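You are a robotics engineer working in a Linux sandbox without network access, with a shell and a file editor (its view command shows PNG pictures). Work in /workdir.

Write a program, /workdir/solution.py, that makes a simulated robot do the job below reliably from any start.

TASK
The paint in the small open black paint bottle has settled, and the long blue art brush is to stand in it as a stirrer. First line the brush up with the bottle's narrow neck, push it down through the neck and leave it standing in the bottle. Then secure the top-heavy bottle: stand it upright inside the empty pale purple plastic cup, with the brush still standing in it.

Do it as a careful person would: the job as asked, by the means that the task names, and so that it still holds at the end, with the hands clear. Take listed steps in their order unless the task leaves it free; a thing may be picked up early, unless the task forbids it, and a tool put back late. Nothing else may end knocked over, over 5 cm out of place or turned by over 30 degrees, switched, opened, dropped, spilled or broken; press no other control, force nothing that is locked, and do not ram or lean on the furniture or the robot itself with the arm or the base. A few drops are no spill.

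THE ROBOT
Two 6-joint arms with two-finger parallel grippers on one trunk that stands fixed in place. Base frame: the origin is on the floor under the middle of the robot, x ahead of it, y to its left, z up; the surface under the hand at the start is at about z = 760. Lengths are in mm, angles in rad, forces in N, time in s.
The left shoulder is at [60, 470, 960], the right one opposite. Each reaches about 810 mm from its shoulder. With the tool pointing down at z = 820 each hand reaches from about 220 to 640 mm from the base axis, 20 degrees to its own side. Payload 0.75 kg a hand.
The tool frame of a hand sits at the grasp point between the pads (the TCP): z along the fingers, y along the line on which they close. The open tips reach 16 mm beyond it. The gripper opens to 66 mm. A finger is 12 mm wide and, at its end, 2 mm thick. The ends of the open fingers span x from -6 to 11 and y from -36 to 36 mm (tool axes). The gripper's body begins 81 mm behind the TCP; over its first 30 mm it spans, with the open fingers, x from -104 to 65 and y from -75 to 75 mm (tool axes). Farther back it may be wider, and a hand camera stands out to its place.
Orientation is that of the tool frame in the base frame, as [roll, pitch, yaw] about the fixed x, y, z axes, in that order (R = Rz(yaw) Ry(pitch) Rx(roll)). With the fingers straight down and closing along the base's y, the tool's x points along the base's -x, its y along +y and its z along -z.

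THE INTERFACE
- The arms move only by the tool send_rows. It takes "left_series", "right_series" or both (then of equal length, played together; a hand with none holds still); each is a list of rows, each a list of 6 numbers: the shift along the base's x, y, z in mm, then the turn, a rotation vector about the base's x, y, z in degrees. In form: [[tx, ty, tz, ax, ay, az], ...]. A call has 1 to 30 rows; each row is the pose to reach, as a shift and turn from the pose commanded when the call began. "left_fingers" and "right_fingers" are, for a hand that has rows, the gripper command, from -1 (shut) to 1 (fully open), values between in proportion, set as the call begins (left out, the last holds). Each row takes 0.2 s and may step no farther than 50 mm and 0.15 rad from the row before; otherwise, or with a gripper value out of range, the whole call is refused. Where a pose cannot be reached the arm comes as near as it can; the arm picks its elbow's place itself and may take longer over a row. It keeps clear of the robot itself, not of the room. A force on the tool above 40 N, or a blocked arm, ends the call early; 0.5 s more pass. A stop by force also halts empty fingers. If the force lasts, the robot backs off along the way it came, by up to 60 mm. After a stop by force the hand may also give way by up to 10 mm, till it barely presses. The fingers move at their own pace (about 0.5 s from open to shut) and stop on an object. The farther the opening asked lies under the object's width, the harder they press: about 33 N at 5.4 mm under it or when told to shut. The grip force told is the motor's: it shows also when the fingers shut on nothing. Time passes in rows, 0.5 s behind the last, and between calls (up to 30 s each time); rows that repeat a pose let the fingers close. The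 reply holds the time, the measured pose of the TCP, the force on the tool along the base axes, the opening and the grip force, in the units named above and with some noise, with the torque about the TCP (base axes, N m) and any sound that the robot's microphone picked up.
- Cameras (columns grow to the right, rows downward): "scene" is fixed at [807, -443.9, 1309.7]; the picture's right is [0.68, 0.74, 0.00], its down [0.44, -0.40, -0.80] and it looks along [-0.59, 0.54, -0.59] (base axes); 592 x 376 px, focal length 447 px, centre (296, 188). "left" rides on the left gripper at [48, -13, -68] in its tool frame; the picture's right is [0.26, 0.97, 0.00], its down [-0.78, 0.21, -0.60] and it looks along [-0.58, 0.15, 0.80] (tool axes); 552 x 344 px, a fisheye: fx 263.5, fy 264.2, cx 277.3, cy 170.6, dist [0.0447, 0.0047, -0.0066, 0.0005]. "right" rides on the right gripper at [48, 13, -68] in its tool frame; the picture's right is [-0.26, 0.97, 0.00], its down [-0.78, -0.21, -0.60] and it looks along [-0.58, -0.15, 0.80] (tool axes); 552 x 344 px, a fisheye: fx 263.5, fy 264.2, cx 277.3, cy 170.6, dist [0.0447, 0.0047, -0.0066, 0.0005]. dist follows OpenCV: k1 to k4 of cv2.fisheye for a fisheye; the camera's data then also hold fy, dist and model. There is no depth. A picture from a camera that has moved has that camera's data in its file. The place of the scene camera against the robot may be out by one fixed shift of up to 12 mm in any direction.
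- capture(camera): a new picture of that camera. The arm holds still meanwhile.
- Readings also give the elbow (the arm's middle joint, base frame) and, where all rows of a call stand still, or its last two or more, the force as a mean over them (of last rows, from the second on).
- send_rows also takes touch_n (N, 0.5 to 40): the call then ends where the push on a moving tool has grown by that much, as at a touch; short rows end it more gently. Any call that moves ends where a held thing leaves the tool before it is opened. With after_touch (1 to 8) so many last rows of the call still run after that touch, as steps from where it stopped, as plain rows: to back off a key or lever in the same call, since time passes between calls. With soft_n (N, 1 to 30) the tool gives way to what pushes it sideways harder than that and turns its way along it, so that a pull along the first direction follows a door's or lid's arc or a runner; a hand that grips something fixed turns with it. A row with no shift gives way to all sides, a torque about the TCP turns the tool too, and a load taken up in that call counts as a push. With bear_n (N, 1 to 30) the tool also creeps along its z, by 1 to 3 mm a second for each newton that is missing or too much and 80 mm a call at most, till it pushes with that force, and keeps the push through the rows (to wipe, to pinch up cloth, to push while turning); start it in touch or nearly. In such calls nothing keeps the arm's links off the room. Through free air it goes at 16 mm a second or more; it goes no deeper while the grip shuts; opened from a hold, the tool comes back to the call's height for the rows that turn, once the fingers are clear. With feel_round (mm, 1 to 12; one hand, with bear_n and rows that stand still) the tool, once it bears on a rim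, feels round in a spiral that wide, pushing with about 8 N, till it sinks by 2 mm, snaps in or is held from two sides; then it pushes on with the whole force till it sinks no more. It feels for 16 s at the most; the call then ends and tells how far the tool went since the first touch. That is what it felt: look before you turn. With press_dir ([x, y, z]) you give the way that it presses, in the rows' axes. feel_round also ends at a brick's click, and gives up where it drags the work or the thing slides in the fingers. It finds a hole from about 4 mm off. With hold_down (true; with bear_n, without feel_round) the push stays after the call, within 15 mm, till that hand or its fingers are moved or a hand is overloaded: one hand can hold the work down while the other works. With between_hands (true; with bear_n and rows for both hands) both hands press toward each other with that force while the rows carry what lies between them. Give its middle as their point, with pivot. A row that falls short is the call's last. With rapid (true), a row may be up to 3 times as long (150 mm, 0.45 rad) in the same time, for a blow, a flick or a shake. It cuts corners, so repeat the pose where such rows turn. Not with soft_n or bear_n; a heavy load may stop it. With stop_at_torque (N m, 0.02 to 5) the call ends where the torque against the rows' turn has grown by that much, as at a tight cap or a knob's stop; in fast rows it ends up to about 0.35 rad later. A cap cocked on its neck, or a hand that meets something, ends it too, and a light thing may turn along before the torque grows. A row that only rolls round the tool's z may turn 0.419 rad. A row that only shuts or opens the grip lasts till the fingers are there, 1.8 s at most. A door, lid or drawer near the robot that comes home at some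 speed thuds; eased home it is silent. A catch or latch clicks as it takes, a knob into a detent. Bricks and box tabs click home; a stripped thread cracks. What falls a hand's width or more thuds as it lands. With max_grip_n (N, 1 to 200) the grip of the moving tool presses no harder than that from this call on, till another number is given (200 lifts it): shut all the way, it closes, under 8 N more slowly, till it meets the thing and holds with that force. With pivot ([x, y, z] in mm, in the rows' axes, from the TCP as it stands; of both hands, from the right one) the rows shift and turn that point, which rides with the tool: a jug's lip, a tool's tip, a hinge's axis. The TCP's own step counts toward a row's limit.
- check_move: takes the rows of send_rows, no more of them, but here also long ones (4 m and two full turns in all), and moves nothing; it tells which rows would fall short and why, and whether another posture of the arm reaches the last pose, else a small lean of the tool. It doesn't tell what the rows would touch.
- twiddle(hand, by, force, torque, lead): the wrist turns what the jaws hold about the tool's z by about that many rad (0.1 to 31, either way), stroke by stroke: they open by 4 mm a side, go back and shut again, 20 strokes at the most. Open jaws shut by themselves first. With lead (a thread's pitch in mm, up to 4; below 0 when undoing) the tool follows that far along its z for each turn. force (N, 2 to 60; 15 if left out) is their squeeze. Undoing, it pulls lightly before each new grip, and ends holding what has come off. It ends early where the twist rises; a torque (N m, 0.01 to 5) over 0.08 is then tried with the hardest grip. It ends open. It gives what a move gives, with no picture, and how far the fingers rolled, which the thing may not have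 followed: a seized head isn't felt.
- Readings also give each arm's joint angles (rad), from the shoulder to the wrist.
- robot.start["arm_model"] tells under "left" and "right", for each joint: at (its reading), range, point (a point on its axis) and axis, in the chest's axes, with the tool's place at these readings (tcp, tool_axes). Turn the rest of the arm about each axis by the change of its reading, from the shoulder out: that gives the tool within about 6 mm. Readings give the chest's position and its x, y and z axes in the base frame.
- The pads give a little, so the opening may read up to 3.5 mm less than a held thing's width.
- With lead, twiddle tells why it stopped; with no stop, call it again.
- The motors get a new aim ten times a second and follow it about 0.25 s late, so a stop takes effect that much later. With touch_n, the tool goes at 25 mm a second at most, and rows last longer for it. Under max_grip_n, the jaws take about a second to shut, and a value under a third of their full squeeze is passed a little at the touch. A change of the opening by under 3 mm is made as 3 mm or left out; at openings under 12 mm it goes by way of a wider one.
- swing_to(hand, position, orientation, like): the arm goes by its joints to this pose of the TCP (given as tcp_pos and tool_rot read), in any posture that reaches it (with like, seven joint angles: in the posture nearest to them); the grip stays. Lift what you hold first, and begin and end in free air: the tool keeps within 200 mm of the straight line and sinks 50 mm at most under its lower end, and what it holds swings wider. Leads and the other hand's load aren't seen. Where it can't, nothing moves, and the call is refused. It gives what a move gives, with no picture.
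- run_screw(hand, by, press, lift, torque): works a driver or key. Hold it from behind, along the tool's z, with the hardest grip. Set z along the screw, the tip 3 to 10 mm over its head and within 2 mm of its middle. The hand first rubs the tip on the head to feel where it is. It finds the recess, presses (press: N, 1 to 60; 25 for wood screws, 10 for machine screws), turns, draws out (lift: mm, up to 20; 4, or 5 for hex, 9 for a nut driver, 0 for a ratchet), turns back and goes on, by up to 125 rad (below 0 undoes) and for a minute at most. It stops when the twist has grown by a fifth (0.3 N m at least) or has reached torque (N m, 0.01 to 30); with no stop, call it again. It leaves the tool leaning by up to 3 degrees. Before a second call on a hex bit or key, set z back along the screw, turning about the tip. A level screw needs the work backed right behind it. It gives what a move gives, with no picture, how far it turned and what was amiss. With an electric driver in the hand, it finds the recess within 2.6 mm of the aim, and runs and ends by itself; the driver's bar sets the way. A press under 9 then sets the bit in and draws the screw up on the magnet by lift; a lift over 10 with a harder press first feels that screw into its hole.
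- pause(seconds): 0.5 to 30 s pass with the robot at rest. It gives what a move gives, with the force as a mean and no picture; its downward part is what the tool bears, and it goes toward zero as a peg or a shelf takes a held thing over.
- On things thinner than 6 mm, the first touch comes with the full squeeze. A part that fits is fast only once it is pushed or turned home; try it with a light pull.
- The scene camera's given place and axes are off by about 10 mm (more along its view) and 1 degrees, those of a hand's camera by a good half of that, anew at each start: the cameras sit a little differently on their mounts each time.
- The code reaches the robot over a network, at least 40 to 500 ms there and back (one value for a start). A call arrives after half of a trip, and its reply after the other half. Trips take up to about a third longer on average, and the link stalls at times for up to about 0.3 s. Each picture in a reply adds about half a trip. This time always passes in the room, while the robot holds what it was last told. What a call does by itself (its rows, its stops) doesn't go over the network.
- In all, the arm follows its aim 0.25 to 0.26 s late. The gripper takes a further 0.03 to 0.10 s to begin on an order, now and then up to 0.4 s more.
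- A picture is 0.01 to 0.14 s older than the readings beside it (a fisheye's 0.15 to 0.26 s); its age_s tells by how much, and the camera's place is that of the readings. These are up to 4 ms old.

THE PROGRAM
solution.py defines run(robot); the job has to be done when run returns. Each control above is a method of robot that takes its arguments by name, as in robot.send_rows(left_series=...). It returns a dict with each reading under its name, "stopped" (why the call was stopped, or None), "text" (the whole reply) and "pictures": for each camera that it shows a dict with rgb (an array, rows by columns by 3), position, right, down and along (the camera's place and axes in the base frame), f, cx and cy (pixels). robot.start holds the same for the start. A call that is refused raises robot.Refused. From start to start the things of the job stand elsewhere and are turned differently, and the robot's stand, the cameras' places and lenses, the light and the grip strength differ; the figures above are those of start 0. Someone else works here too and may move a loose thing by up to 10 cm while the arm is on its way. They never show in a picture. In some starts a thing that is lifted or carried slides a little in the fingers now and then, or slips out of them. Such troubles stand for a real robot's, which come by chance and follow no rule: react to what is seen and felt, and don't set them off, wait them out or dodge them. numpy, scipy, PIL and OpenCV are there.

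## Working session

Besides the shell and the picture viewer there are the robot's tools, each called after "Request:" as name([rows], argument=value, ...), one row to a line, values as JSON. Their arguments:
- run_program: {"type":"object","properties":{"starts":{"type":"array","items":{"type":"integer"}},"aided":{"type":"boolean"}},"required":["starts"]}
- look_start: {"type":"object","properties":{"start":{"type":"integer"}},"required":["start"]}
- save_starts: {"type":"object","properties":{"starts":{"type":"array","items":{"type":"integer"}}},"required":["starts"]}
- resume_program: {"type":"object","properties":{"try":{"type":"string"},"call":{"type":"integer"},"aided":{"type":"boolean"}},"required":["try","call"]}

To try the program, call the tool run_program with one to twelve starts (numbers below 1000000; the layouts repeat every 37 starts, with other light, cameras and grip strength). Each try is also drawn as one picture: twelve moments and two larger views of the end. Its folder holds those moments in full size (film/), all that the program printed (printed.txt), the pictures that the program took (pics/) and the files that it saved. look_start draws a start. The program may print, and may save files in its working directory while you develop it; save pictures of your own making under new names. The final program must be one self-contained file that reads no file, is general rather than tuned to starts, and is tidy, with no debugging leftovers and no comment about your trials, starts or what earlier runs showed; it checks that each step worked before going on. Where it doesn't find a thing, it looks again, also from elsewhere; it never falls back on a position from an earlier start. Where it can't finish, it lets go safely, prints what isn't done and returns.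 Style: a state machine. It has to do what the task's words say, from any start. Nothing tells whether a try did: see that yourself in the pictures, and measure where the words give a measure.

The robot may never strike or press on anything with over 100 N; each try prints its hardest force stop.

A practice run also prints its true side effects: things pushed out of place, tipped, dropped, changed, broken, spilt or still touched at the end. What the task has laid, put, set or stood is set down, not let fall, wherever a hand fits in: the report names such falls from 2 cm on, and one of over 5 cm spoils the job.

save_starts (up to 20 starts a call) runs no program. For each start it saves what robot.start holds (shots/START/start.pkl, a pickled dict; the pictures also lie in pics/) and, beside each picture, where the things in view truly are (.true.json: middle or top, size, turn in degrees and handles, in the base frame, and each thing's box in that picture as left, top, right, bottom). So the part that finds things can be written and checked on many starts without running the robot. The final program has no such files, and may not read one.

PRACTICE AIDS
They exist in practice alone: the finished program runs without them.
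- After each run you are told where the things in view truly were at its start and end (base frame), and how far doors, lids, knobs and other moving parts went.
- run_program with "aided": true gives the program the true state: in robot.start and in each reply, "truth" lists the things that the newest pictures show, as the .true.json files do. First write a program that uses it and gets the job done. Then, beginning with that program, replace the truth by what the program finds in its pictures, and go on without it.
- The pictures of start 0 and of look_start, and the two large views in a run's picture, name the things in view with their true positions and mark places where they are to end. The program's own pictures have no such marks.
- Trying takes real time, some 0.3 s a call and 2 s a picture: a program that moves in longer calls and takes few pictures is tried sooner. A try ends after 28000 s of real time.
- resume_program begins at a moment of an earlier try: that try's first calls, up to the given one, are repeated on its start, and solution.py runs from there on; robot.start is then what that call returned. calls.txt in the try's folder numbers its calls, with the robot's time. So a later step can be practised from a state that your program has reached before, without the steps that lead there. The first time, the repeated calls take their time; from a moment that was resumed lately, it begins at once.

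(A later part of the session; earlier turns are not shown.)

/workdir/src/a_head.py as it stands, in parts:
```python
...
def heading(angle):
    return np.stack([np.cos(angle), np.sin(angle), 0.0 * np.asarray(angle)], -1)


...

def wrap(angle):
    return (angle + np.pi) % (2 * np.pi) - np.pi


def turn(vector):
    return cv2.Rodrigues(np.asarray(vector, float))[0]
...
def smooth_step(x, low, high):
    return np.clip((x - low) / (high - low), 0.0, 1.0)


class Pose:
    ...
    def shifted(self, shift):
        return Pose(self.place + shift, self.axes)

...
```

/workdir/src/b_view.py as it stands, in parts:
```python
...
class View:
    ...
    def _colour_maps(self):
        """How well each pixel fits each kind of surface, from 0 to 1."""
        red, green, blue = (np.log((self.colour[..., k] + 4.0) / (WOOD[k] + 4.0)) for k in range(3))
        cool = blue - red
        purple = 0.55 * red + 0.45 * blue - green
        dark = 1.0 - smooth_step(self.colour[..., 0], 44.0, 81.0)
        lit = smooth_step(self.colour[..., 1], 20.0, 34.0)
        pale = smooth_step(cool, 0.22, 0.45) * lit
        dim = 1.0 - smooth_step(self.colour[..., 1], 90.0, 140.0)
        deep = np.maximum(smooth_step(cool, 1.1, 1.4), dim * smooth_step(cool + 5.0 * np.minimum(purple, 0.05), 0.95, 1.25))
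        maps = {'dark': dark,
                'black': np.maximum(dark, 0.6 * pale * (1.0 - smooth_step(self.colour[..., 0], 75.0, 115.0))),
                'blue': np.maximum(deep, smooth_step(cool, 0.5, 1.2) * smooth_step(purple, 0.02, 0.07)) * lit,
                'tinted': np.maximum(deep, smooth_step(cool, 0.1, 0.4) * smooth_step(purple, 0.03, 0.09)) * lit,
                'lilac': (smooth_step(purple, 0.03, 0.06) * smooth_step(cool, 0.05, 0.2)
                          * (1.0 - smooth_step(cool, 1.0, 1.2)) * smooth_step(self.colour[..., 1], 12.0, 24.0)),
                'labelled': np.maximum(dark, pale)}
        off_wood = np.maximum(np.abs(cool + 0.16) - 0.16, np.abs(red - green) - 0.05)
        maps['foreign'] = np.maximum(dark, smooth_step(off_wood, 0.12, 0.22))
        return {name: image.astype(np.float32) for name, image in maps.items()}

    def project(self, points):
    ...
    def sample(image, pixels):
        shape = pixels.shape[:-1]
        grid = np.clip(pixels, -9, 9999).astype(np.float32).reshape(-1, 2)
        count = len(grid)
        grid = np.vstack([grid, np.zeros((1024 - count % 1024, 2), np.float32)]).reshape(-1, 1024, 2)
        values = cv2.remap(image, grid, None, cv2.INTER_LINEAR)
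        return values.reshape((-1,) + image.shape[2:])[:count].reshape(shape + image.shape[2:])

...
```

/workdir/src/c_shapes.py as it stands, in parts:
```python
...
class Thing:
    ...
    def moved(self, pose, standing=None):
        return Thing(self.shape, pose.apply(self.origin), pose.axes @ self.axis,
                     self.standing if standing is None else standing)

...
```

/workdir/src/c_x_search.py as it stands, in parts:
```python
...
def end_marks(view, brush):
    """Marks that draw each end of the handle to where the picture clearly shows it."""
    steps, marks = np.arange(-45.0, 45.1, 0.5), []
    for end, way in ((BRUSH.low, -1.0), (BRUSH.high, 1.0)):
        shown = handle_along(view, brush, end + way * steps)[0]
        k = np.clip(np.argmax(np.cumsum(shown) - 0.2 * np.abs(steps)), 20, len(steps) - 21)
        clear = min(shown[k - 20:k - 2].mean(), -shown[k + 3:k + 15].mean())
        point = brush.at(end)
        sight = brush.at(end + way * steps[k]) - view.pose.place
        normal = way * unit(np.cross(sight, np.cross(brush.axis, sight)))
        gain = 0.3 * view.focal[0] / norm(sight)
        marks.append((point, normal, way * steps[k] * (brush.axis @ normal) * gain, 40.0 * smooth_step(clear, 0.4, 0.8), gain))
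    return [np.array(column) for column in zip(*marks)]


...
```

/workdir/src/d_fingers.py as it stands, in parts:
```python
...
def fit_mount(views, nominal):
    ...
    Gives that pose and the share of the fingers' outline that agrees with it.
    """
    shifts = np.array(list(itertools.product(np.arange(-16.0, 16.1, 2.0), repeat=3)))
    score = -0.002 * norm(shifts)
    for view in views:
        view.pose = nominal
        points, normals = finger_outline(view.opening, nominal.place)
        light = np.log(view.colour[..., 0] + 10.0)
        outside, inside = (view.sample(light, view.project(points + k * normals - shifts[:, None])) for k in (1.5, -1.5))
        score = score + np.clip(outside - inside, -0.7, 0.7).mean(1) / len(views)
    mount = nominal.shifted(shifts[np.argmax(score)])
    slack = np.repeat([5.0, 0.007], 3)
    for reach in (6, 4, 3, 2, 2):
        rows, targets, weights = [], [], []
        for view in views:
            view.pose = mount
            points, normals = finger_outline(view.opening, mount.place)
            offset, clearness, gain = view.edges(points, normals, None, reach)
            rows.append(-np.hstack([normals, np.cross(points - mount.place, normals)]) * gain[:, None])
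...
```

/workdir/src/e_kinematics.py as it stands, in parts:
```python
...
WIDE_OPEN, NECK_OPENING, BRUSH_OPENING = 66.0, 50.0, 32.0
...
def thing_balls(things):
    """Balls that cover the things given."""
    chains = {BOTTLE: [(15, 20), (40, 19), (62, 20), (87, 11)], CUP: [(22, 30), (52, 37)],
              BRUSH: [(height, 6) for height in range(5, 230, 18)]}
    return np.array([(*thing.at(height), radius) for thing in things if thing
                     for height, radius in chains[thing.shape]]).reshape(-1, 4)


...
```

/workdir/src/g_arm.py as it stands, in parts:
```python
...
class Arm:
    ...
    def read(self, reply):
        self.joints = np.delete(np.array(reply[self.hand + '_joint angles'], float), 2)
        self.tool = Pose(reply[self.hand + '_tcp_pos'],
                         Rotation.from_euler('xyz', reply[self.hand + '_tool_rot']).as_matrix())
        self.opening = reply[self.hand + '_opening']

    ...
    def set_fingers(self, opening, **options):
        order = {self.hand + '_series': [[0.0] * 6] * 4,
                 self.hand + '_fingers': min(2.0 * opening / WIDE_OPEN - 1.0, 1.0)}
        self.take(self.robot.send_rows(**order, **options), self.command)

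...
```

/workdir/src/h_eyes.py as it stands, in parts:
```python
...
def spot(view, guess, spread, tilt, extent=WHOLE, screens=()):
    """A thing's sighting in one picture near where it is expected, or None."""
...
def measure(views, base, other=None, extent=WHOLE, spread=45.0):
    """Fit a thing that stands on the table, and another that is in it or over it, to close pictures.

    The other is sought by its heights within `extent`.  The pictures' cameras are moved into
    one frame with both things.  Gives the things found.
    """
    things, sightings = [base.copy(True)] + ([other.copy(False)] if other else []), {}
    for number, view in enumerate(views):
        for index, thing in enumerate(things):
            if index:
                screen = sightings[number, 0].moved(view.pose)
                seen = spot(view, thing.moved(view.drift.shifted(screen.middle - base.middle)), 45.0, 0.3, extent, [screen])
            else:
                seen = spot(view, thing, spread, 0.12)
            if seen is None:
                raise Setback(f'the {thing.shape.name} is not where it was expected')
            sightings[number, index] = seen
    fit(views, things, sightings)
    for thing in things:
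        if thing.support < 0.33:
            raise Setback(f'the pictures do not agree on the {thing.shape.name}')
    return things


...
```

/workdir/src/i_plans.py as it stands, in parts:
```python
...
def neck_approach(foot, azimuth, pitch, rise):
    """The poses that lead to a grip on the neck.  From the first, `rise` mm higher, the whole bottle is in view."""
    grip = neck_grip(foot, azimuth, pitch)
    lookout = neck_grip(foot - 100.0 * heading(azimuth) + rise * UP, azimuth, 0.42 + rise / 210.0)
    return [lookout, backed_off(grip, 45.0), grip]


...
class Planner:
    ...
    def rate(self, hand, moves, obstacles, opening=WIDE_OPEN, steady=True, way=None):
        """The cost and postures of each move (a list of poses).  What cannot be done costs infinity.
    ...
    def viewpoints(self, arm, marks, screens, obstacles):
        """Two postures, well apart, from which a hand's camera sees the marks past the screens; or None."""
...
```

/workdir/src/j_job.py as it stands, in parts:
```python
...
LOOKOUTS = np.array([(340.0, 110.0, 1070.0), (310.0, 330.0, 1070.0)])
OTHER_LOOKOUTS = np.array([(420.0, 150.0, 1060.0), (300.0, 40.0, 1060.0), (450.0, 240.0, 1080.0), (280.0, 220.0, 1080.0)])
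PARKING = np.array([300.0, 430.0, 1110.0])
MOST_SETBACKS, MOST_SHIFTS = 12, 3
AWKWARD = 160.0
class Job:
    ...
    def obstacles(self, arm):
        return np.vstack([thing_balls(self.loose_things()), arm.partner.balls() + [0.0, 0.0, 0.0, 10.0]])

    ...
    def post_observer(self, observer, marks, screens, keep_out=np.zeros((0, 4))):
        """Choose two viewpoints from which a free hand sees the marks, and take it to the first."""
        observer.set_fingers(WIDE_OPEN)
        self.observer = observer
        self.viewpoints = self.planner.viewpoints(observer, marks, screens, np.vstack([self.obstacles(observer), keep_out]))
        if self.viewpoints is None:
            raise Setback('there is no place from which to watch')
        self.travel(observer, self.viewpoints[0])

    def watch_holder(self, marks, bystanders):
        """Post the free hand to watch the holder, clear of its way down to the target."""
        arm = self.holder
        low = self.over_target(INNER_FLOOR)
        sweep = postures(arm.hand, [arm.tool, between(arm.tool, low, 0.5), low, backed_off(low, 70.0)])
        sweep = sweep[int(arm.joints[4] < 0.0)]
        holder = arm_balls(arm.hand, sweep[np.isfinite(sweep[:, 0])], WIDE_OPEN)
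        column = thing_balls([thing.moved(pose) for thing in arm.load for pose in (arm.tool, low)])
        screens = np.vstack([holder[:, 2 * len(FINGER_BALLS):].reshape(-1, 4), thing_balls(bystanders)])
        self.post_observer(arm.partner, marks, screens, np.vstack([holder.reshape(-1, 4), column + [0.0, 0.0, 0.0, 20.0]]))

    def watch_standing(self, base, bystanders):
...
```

```bash
cd /workdir && cat src/i_plans.py
```

```text
# ---------------------------------------------------------------- choosing poses and ways

NECK_TOP, INNER_FLOOR = BOTTLE.high, 4.0
BRUSH_HOVER, CUP_HOVER, LOW_CARRY = NECK_TOP + 55.0, CUP.high + 28.0, 16.0
NECK_GRIP = np.array([9.0, 0.0, 5.0])
NECK_GRIP_HEIGHT = 84.0
AZIMUTHS = np.radians(np.arange(-180.0, 180.0, 10.0))


def brush_grip(brush, height, lean, side, roll):
    """The tool pose that pinches a lying brush `height` mm from its tip, the lower fingertip on the table.

    The hand leans along the brush by `lean` and across it by `roll`; `side` 1 has its camera toward the tip.
    """
    axes = turn(roll * brush.axis) @ aimed(bearing(brush.axis), np.pi / 2 + lean) * [side, side, 1.0]
    corners = np.array(list(itertools.product((8.0, -1.5), (-BRUSH_OPENING / 2, BRUSH_OPENING / 2), (TIP_Z,))))
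    place = flat(brush.at(height) - axes @ [PAD_X, 0.0, TIP_Z - BRUSH_LYING / 2])
    return Pose(place + (TABLE - (corners @ axes[2]).min()) * UP, axes)


def brush_approach(brush, grip):
    """The poses that lead to a grip on the brush.  From the first, the hand's camera sees both ends of the handle."""
    ends = grip.inverse().apply(brush.at(np.array([BRUSH.low, BRUSH.high])))
    aside = max(ends[:, 0].max() - 25.0, 0.0) * brush.axis / (brush.axis @ grip.axes[:, 0])
    return [backed_off(grip, 90.0).shifted(aside), backed_off(grip, 45.0), grip]


def neck_grip(foot, azimuth, pitch):
    """The tool pose that holds a bottle by its neck, with the lower edge of the pads just over its shoulder."""
    axes = aimed(azimuth, pitch)
    return Pose(foot + NECK_GRIP_HEIGHT * UP - axes @ NECK_GRIP, axes)


def neck_approach(foot, azimuth, pitch, rise):
    """The poses that lead to a grip on the neck.  From the first, `rise` mm higher, the whole bottle is in view."""
    grip = neck_grip(foot, azimuth, pitch)
    lookout = neck_grip(foot - 100.0 * heading(azimuth) + rise * UP, azimuth, 0.42 + rise / 210.0)
    return [lookout, backed_off(grip, 45.0), grip]


def upright(tool, held, foot, azimuth=None):
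    """The tool pose that stands a held thing (tool frame) upright on a point, turned to an azimuth if given."""
    axes = turn(turn_between(tool.axes @ held.axis, UP)) @ tool.axes
    if azimuth is not None:
        axes = about(2, azimuth - bearing(axes[:, 2])) @ axes
    return Pose(foot - axes @ held.origin, axes)


def looking_down(hand, place):
    """The posture with the fingers straight down at a place (its y counted toward the hand's own side)."""
    return postures(hand, [Pose(place * [1.0, -SIDE[hand], 1.0], aimed(0.0, np.pi / 2))])[0, 0]


def strain(value, easy, tight, limit):
    """A cost that begins where a measure is no longer easy, grows fast once it is tight and is infinite past its limit."""
    share = (value - limit) / (easy - limit)
    return np.interp(share, [0.0, (tight - limit) / (easy - limit), 1.0], [200.0, 35.0, 0.0], left=np.inf)


class Planner:
    """Rates poses by reach and clearance, and finds ways between them.

    `shunned` lists each arm's postures in which something went wrong.
    """

    def __init__(self):
        self.room = Room([], [])
        self.random = np.random.default_rng(0)
        self.shunned = {hand: [] for hand in HANDS}

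    def rate(self, hand, moves, obstacles, opening=WIDE_OPEN, steady=True, way=None):
        """The cost and postures of each move (a list of poses).  What cannot be done costs infinity.

        A `steady` move is steered in straight lines, so its wrist must stay bent the same way.
        """
        joints = postures(hand, [pose for move in moves for pose in move]).reshape(2, len(moves), -1, 6)
        bent = np.abs(joints[..., 4])
        stretch = norm(arm_frames(hand, joints)[2] - shoulder(hand)).max(-1)
        spare = np.minimum(joints - LOWEST, HIGHEST - joints).min((-1, -2))
        cost = (strain(stretch, 520.0, 580.0, 598.0) + strain(bent.max(-1), 1.6, 1.77, 1.81)
                + strain(spare, 0.32 if steady else 0.1, 0.09, 0.035) + 4.0 * np.abs(joints[..., 3]).max(-1))
        if steady:
            cost += strain(bent.min(-1), 0.55, 0.27, 0.18)
            cost[np.abs(np.diff(joints, axis=2)).max((-1, -2), initial=0.0) > 1.6] = np.inf
        for posture in self.shunned[hand]:
            cost += 35.0 * np.maximum(1.0 - np.abs(joints - posture).max(-1).min(-1) / 0.6, 0.0)
        if way is not None:
            cost[1 - way] = np.inf
        possible = np.isfinite(cost)
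        cost[~possible] = np.inf
        gaps = self.room.clearance(arm_balls(hand, joints[possible], opening), obstacles, True).min(-1)
        cost[possible] += 1.4 * strain(gaps, 40.0, 8.0, 2.0)
        best = np.argmin(cost, 0), np.arange(len(moves))
        return cost[best], joints[best]

    def brush_hover(self, hand, tool, held, bottle, obstacles):
        """The cost and postures of the best way to hold the brush over the bottle and push it down."""
        moves = []
        for azimuth in np.r_[AZIMUTHS, AZIMUTHS + np.radians(5.0)]:
            low = upright(tool, held, bottle.at(INNER_FLOOR), azimuth)
            moves.append([low.shifted((BRUSH_HOVER - INNER_FLOOR) * UP), low, backed_off(low, 70.0)])
        cost, joints = self.rate(hand, moves, obstacles, BRUSH_OPENING)
        return cost.min(), joints[np.argmin(cost)]

    def brush_grips(self, brush, obstacles):
        """The (cost, hand, grip, first posture) of each way to hold the brush that can be reached, best first."""
        holds = list(itertools.product((130.0, 143.0, 156.0, 170.0), np.radians([-30.0, -15.0, 0.0, 12.0, 24.0]),
                                       (1.0, -1.0)))
        grips = [(*hold, roll) for hold in holds for roll in (-0.3, -0.15, 0.0, 0.15, 0.3)]
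        moves = [brush_approach(brush, brush_grip(brush, *grip)) for grip in grips]
        height, lean, side, roll = np.transpose(grips)
        unease = 0.02 * (height - 148.0) ** 2 + 60.0 * lean ** 2 + 15.0 * (side < 0.0) + 250.0 * roll ** 2
        unease += 50.0 * np.maximum(-lean * side, 0.0)
        options = []
        for hand in HANDS:
            costs, joints = self.rate(hand, moves, obstacles, BRUSH_OPENING)
            costs += unease
            best = np.argmin(costs.reshape(len(holds), -1), 1) + 5 * np.arange(len(holds))
            options += [(costs[k], hand, grips[k], joints[k, 0]) for k in best if np.isfinite(costs[k])]
        return sorted(options, key=lambda option: option[0])

    def brush_pick(self, grips, brush, bottle, cup):
        """The best of the grips on the brush that reaches the bottle, with the cost of the whole."""
        best = (np.inf, None, None, None)
        for cost, hand, grip, first in grips:
            if cost < best[0]:
                pose = brush_grip(brush, *grip)
                cost += self.brush_hover(hand, pose, brush.moved(pose.inverse()), bottle, thing_balls([bottle, cup]))[0]
            if cost < best[0]:
                best = (cost, hand, grip, first)
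        return best

    def bottle_carry(self, bottle, foot, rise, bystanders):
        """The best (cost, hand, grip azimuth, pitch, end azimuth, first posture) to stand the bottle on a point.

        The bottle is carried `rise` mm over the table.
        """
        options = [(np.inf, None, None, None, None, None)]
        for hand, pitch in itertools.product(HANDS, np.radians([12.0, 20.0])):
            moves = [neck_approach(bottle.origin, azimuth, pitch, high) for azimuth in AZIMUTHS for high in (0.0, 20.0, 40.0)]
            costs, joints = self.rate(hand, [[*move, move[-1].shifted(rise * UP)] for move in moves],
                                      thing_balls(bystanders), NECK_OPENING)
            best = np.argmin(costs.reshape(-1, 3), 1) + 3 * np.arange(len(AZIMUTHS))
            for k in sorted(best[np.isfinite(costs[best])], key=costs.__getitem__)[:6]:
                held = bottle.moved(moves[k][-1].inverse())
                cost, end = self.bottle_way(hand, joints[k, -1], held, foot, rise, bystanders)
                options.append((costs[k] + cost, hand, AZIMUTHS[k // 3], pitch, end, joints[k, 0]))
        return min(options, key=lambda option: option[0])

    def bottle_way(self, hand, start, held, foot, rise, bystanders):
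        """The cost and azimuth of the best way on from a posture that holds the bottle to stand it on a point."""
        tool = tool_pose(hand, start)
        changes = np.radians(np.arange(-60.0, 61.0, 10.0))
        moves = []
        for change in changes:
            low = upright(tool, held, foot, bearing(tool.axes[:, 2]) + change)
            high = low.shifted((TABLE + rise - foot[2]) * UP)
            moves.append([*(between(tool, high, share) for share in np.linspace(0.0, 1.0, 7)),
                          low, backed_off(low, 70.0)])
        others = [thing for thing in bystanders if thing and norm(flat(thing.origin - foot)) > 1.0]
        costs, joints = self.rate(hand, moves, thing_balls(others), NECK_OPENING, way=int(start[4] < 0.0))
        costs += 8.0 * np.abs(changes)
        return costs.min(), bearing(tool.axes[:, 2]) + changes[np.argmin(costs)]

    def bare_spots(self, bottle, bystanders):
        """Places to which the bottle can be carried low over bare table, the nearest first."""
        shifts = np.array([distance * heading(azimuth) for distance in (35.0, 60.0, 90.0, 130.0) for azimuth in AZIMUTHS[::2]])
        others = thing_balls(bystanders) * [1.0, 1.0, 0.0, 1.0]
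        for spot in bottle.origin + shifts:
            way = bottle.origin + np.linspace(0.3, 1.0, 8)[:, None] * (spot - bottle.origin)
            bare, gaps = self.room.bare_around(way), ball_gaps(np.insert(flat(way), 3, BOTTLE.widest, 1), others)
            if bare.min() > 22.0 and bare[-1] > 35.0 and gaps.min() > 20.0 and gaps[-1] > 40.0:
                yield spot

    def bottle_shift(self, bottle, cup, brush):
        """The best (cost, place, carry) to move the bottle so that the rest of the job is within reach.

        `brush` is None if it already stands in the bottle.
        """
        grips = brush and self.brush_grips(brush, thing_balls([cup]))[:24]
        best = (np.inf, None, None)
        for spot in self.bare_spots(bottle, [cup, brush]):
            moved, cost = Thing(BOTTLE, spot, UP), 0.5 * norm(spot - bottle.origin)
            if brush and cost < best[0] and self.brush_pick(grips, brush, moved, cup)[0] + cost < best[0]:
                cost += self.brush_pick(self.brush_grips(brush, thing_balls([moved, cup])), brush, moved, cup)[0]
            elif brush:
                continue
            if cost < best[0]:
                carry = self.bottle_carry(bottle, spot, LOW_CARRY, [cup, brush])
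                cost += carry[0] + self.bottle_carry(moved, cup.at(CUP_FLOOR), CUP_HOVER, [cup])[0]
                best = min(best, (cost, spot, carry), key=lambda option: option[0])
        return best

    def viewpoints(self, arm, marks, screens, obstacles):
        """Two postures, well apart, from which a hand's camera sees the marks past the screens; or None."""
        centre = (marks.min(0) + marks.max(0)) / 2
        slants = [(True, -0.2), (True, -0.05), (True, 0.12), (False, 0.9), (False, 1.05), (False, 1.2)]
        poses = []
        for azimuth, (camera_up, pitch), distance in itertools.product(AZIMUTHS, slants, (190.0, 230.0, 280.0)):
            axes = aimed(azimuth, pitch, camera_up)
            camera = arm.mount.place * [1.0, 0.0, 1.0]
            poses.append(Pose(centre - axes @ (camera + distance * np.array([-np.sin(0.6), 0.0, np.cos(0.6)])), axes))
        costs, joints = self.rate(arm.hand, [[pose] for pose in poses], obstacles + [0.0, 0.0, 0.0, 12.0], steady=False)
        usable = np.flatnonzero(np.isfinite(costs))
        costs, joints, sights = costs[usable], joints[usable, 0], np.zeros((len(usable), 3))
        for k, pose in enumerate(poses[k] for k in usable):
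            eye = pose.apply(arm.mount.place)
            rays = np.insert(eye + np.linspace(0.1, 1.0, 19)[:, None, None] * (marks - eye), 3, 0.0, -1)
            seen = arm.blank.sees(pose.inverse().apply(marks)) & (ball_gaps(rays, screens).min(0) > 0.0)
            sights[k] = centre - eye
            costs[k] += (150.0 * np.mean(~seen) + 0.15 * norm(sights[k])
                         + 60.0 * max(unit(sights[k])[2] + 0.42, 0.0))
        apart = np.abs(np.sin(bearing(sights)[:, None] - bearing(sights)))
        pairs = (costs[:, None] + costs + 120.0 * np.maximum(0.9 - apart, 0.0)
                 + 5.0 * np.abs(joints[:, None] - joints).max(-1, initial=0.0))
        pairs[apart < 0.45] = np.inf
        if not np.isfinite(pairs).any():
            return None
        return [joints[k] for k in np.unravel_index(np.argmin(pairs), pairs.shape)]

    def route(self, arm, goal, obstacles):
        """Postures by which an arm can swing to a goal posture through free air, or None."""
        def gaps_of(joints):
            return self.room.clearance(arm_balls(arm.hand, joints, arm.opening, arm.load), obstacles)

        ends = np.array([arm.joints, goal])
        end_gaps, end_places = gaps_of(ends), arm_frames(arm.hand, ends)[0]
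        shares = np.linspace(0.0, 1.0, 18)[:, None]
        for count in (0, 16, 26, 26, 36):
            stops = ends[0] + np.clip(self.random.uniform(-0.5, 1.5, (200, 1)), 0.0, 1.0) * (ends[1] - ends[0])
            stops += self.random.normal(0.0, [0.2, 0.05, 0.2, 0.2, 0.25, 0.2], (200, 6))
            stops[:, 1] -= self.random.uniform(0.0, 0.6, 200)
            stops = np.clip(stops, LOWEST + 0.07, np.minimum(HIGHEST - 0.07, [9.0, 9.0, 2.6, 9.0, 1.7, 9.0]))
            nodes = np.vstack([ends, stops[gaps_of(stops) > 50.0][:count]])
            first, second = np.triu_indices(len(nodes), 1)
            paths = nodes[first, None] + shares * (nodes[second] - nodes[first])[:, None]
            places = arm_frames(arm.hand, paths)[0]
            wanted = np.minimum(45.0, (end_gaps + 0.25 * norm(places[..., None, :] - end_places)).min(-1))
            short = np.maximum(wanted - gaps_of(paths), 0.0).max(1)
            stray = norm(places - (places[:, :1] + shares * (places[:, -1:] - places[:, :1]))).max(1)
            sink = places[:, [0, -1], 2].min(1) - places[..., 2].min(1)
            lengths = np.zeros((len(nodes), len(nodes)))
            lengths[first, second] = ((np.abs(paths[:, -1] - paths[:, 0]).max(1) + 0.5 + 0.2 * short)
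                                      * (short < (12.0 if count else 4.0)) * (stray < 160.0) * (sink < 35.0))
            distances, onward = dijkstra(lengths, directed=False, indices=1, return_predecessors=True)
            if np.isfinite(distances[0]):
                way = [onward[0]]
                while way[-1] != 1:
                    way.append(onward[way[-1]])
                return nodes[way]
        return None
```

```bash
cd /workdir && cat src/*.py > /tmp/clean.py && python - <<'E'
import ast,re,collections
s=open('/tmp/clean.py').read(); t=ast.parse(s)
print('long lines',[(i+1,len(l)) for i,l in enumerate(s.split('\n')) if len(l)>120])
names=collections.Counter(re.findall(r'[A-Za-z_]\w*',s))
for n in ast.walk(t):
    if isinstance(n,(ast.FunctionDef,ast.ClassDef)) and names[n.name]<2: print('unused def',n.name)
    if isinstance(n,ast.FunctionDef):
        used={x.id for x in ast.walk(n) if isinstance(x,ast.Name) and isinstance(x.ctx,ast.Load)}
        for a in n.args.args+([n.args.kwarg] if n.args.kwarg else []):
            if a.arg not in used and a.arg!='self': print('unused arg',n.name,a.arg)
        for x in ast.walk(n):
            if isinstance(x,ast.Name) and isinstance(x.ctx,ast.Store) and x.id not in used and x.id!='_': print('unused local',n.name,x.id)
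for n in t.body:
    if isinstance(n,ast.Assign):
        for x in ast.walk(n.targets[0]):
            if isinstance(x,ast.Name) and names[x.id]<2: print('unused const',x.id)
    if isinstance(n,(ast.Import,ast.ImportFrom)):
        for a in n.names:
            if names[(a.asname or a.name)]<2: print('unused import',a.name)
at=collections.defaultdict(lambda:[0,0])
for x in ast.walk(t):
    if isinstance(x,ast.Attribute): at[x.attr][isinstance(x.ctx,ast.Load)]+=1
print('attrs never read',[k for k,v in at.items() if not v[1]])
E
grep -n 'set_fingers(' src/*.py | cut -c1-140; python -m pyflakes /tmp/clean.py 2>&1 | head -3
```

```text
long lines [(158, 124), (504, 127), (658, 121), (1141, 124), (1233, 123), (1318, 126), (1345, 127), (1435, 122), (1570, 124), (1584, 123)]
unused def wrap
unused def __matmul__
unused local bottle_way joints
attrs never read []
src/g_arm.py:140:    def set_fingers(self, opening, **options):
src/g_arm.py:147:        self.set_fingers(0.0)
src/g_arm.py:155:        self.set_fingers(opening)
src/g_arm.py:165:            self.set_fingers(max(self.opening, BRUSH_OPENING))
src/h_eyes.py:30:        arm.set_fingers(0.0)
src/h_eyes.py:32:        arm.set_fingers(WIDE_OPEN)
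src/j_job.py:93:        arm.set_fingers(opening)
src/j_job.py:137:        observer.set_fingers(WIDE_OPEN)
src/j_job.py:280:        arm.set_fingers(16.0)
python3.13: No module named pyflakes
```

```bash
cd /workdir && python - <<'E'
import re
def sub(f,a,b):
    s=open('src/'+f).read(); assert s.count(a)==1,(f,a,s.count(a)); open('src/'+f,'w').write(s.replace(a,b))
sub('a_head.py','''def wrap(angle):
    return (angle + np.pi) % (2 * np.pi) - np.pi


''','')
sub('g_arm.py','def set_fingers(self, opening, **options):','def set_fingers(self, opening):')
sub('g_arm.py','send_rows(**order, **options)','send_rows(**order)')
sub('i_plans.py',"costs, joints = self.rate(hand, moves, thing_balls(others), NECK_OPENING, way=int(start[4] < 0.0))","costs, _ = self.rate(hand, moves, thing_balls(others), NECK_OPENING, way=int(start[4] < 0.0))")
sub('b_view.py',"""        deep = np.maximum(smooth_step(cool, 1.1, 1.4), dim * smooth_step(cool + 5.0 * np.minimum(purple, 0.05), 0.95, 1.25))
""","""        deep = np.maximum(smooth_step(cool, 1.1, 1.4),
                          dim * smooth_step(cool + 5.0 * np.minimum(purple, 0.05), 0.95, 1.25))
""")
sub('c_x_search.py',"""        marks.append((point, normal, way * steps[k] * (brush.axis @ normal) * gain, 40.0 * smooth_step(clear, 0.4, 0.8), gain))
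""","""        offset = way * steps[k] * (brush.axis @ normal) * gain
        marks.append((point, normal, offset, 40.0 * smooth_step(clear, 0.4, 0.8), gain))
""")
sub('d_fingers.py',"""        outside, inside = (view.sample(light, view.project(points + k * normals - shifts[:, None])) for k in (1.5, -1.5))
""","""        outside, inside = (view.sample(light, view.project(points + k * normals - shifts[:, None]))
                           for k in (1.5, -1.5))
""")
sub('h_eyes.py',"""                seen = spot(view, thing.moved(view.drift.shifted(screen.middle - base.middle)), 45.0, 0.3, extent, [screen])
""","""                guess = thing.moved(view.drift.shifted(screen.middle - base.middle))
                seen = spot(view, guess, 45.0, 0.3, extent, [screen])
""")
sub('i_plans.py','''"""A cost that begins where a measure is no longer easy, grows fast once it is tight and is infinite past its limit."""''','''"""A cost that begins where a measure is no longer easy, grows fast once it is tight, and is infinite past limit."""''')
sub('i_plans.py',"""            moves = [neck_approach(bottle.origin, azimuth, pitch, high) for azimuth in AZIMUTHS for high in (0.0, 20.0, 40.0)]
""","""            moves = [neck_approach(bottle.origin, azimuth, pitch, high)
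                     for azimuth in AZIMUTHS for high in (0.0, 20.0, 40.0)]
""")
sub('i_plans.py',"""        shifts = np.array([distance * heading(azimuth) for distance in (35.0, 60.0, 90.0, 130.0) for azimuth in AZIMUTHS[::2]])
""","""        shifts = np.array([distance * heading(azimuth)
                           for distance in (35.0, 60.0, 90.0, 130.0) for azimuth in AZIMUTHS[::2]])
""")
sub('j_job.py',"""OTHER_LOOKOUTS = np.array([(420.0, 150.0, 1060.0), (300.0, 40.0, 1060.0), (450.0, 240.0, 1080.0), (280.0, 220.0, 1080.0)])
""","""OTHER_LOOKOUTS = np.array([(420.0, 150.0, 1060.0), (300.0, 40.0, 1060.0),
                           (450.0, 240.0, 1080.0), (280.0, 220.0, 1080.0)])
""")
sub('j_job.py',"""        self.viewpoints = self.planner.viewpoints(observer, marks, screens, np.vstack([self.obstacles(observer), keep_out]))
""","""        obstacles = np.vstack([self.obstacles(observer), keep_out])
        self.viewpoints = self.planner.viewpoints(observer, marks, screens, obstacles)
""")
sub('j_job.py',"""        self.post_observer(arm.partner, marks, screens, np.vstack([holder.reshape(-1, 4), column + [0.0, 0.0, 0.0, 20.0]]))
""","""        keep_out = np.vstack([holder.reshape(-1, 4), column + [0.0, 0.0, 0.0, 20.0]])
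        self.post_observer(arm.partner, marks, screens, keep_out)
""")
E
grep -n 'wrap(' src/*.py dev/debug.py dev/lib.py; ./mk d; cat src/*.py | awk 'length>120' | wc -l
```

```text
1978 solution.py
0
```

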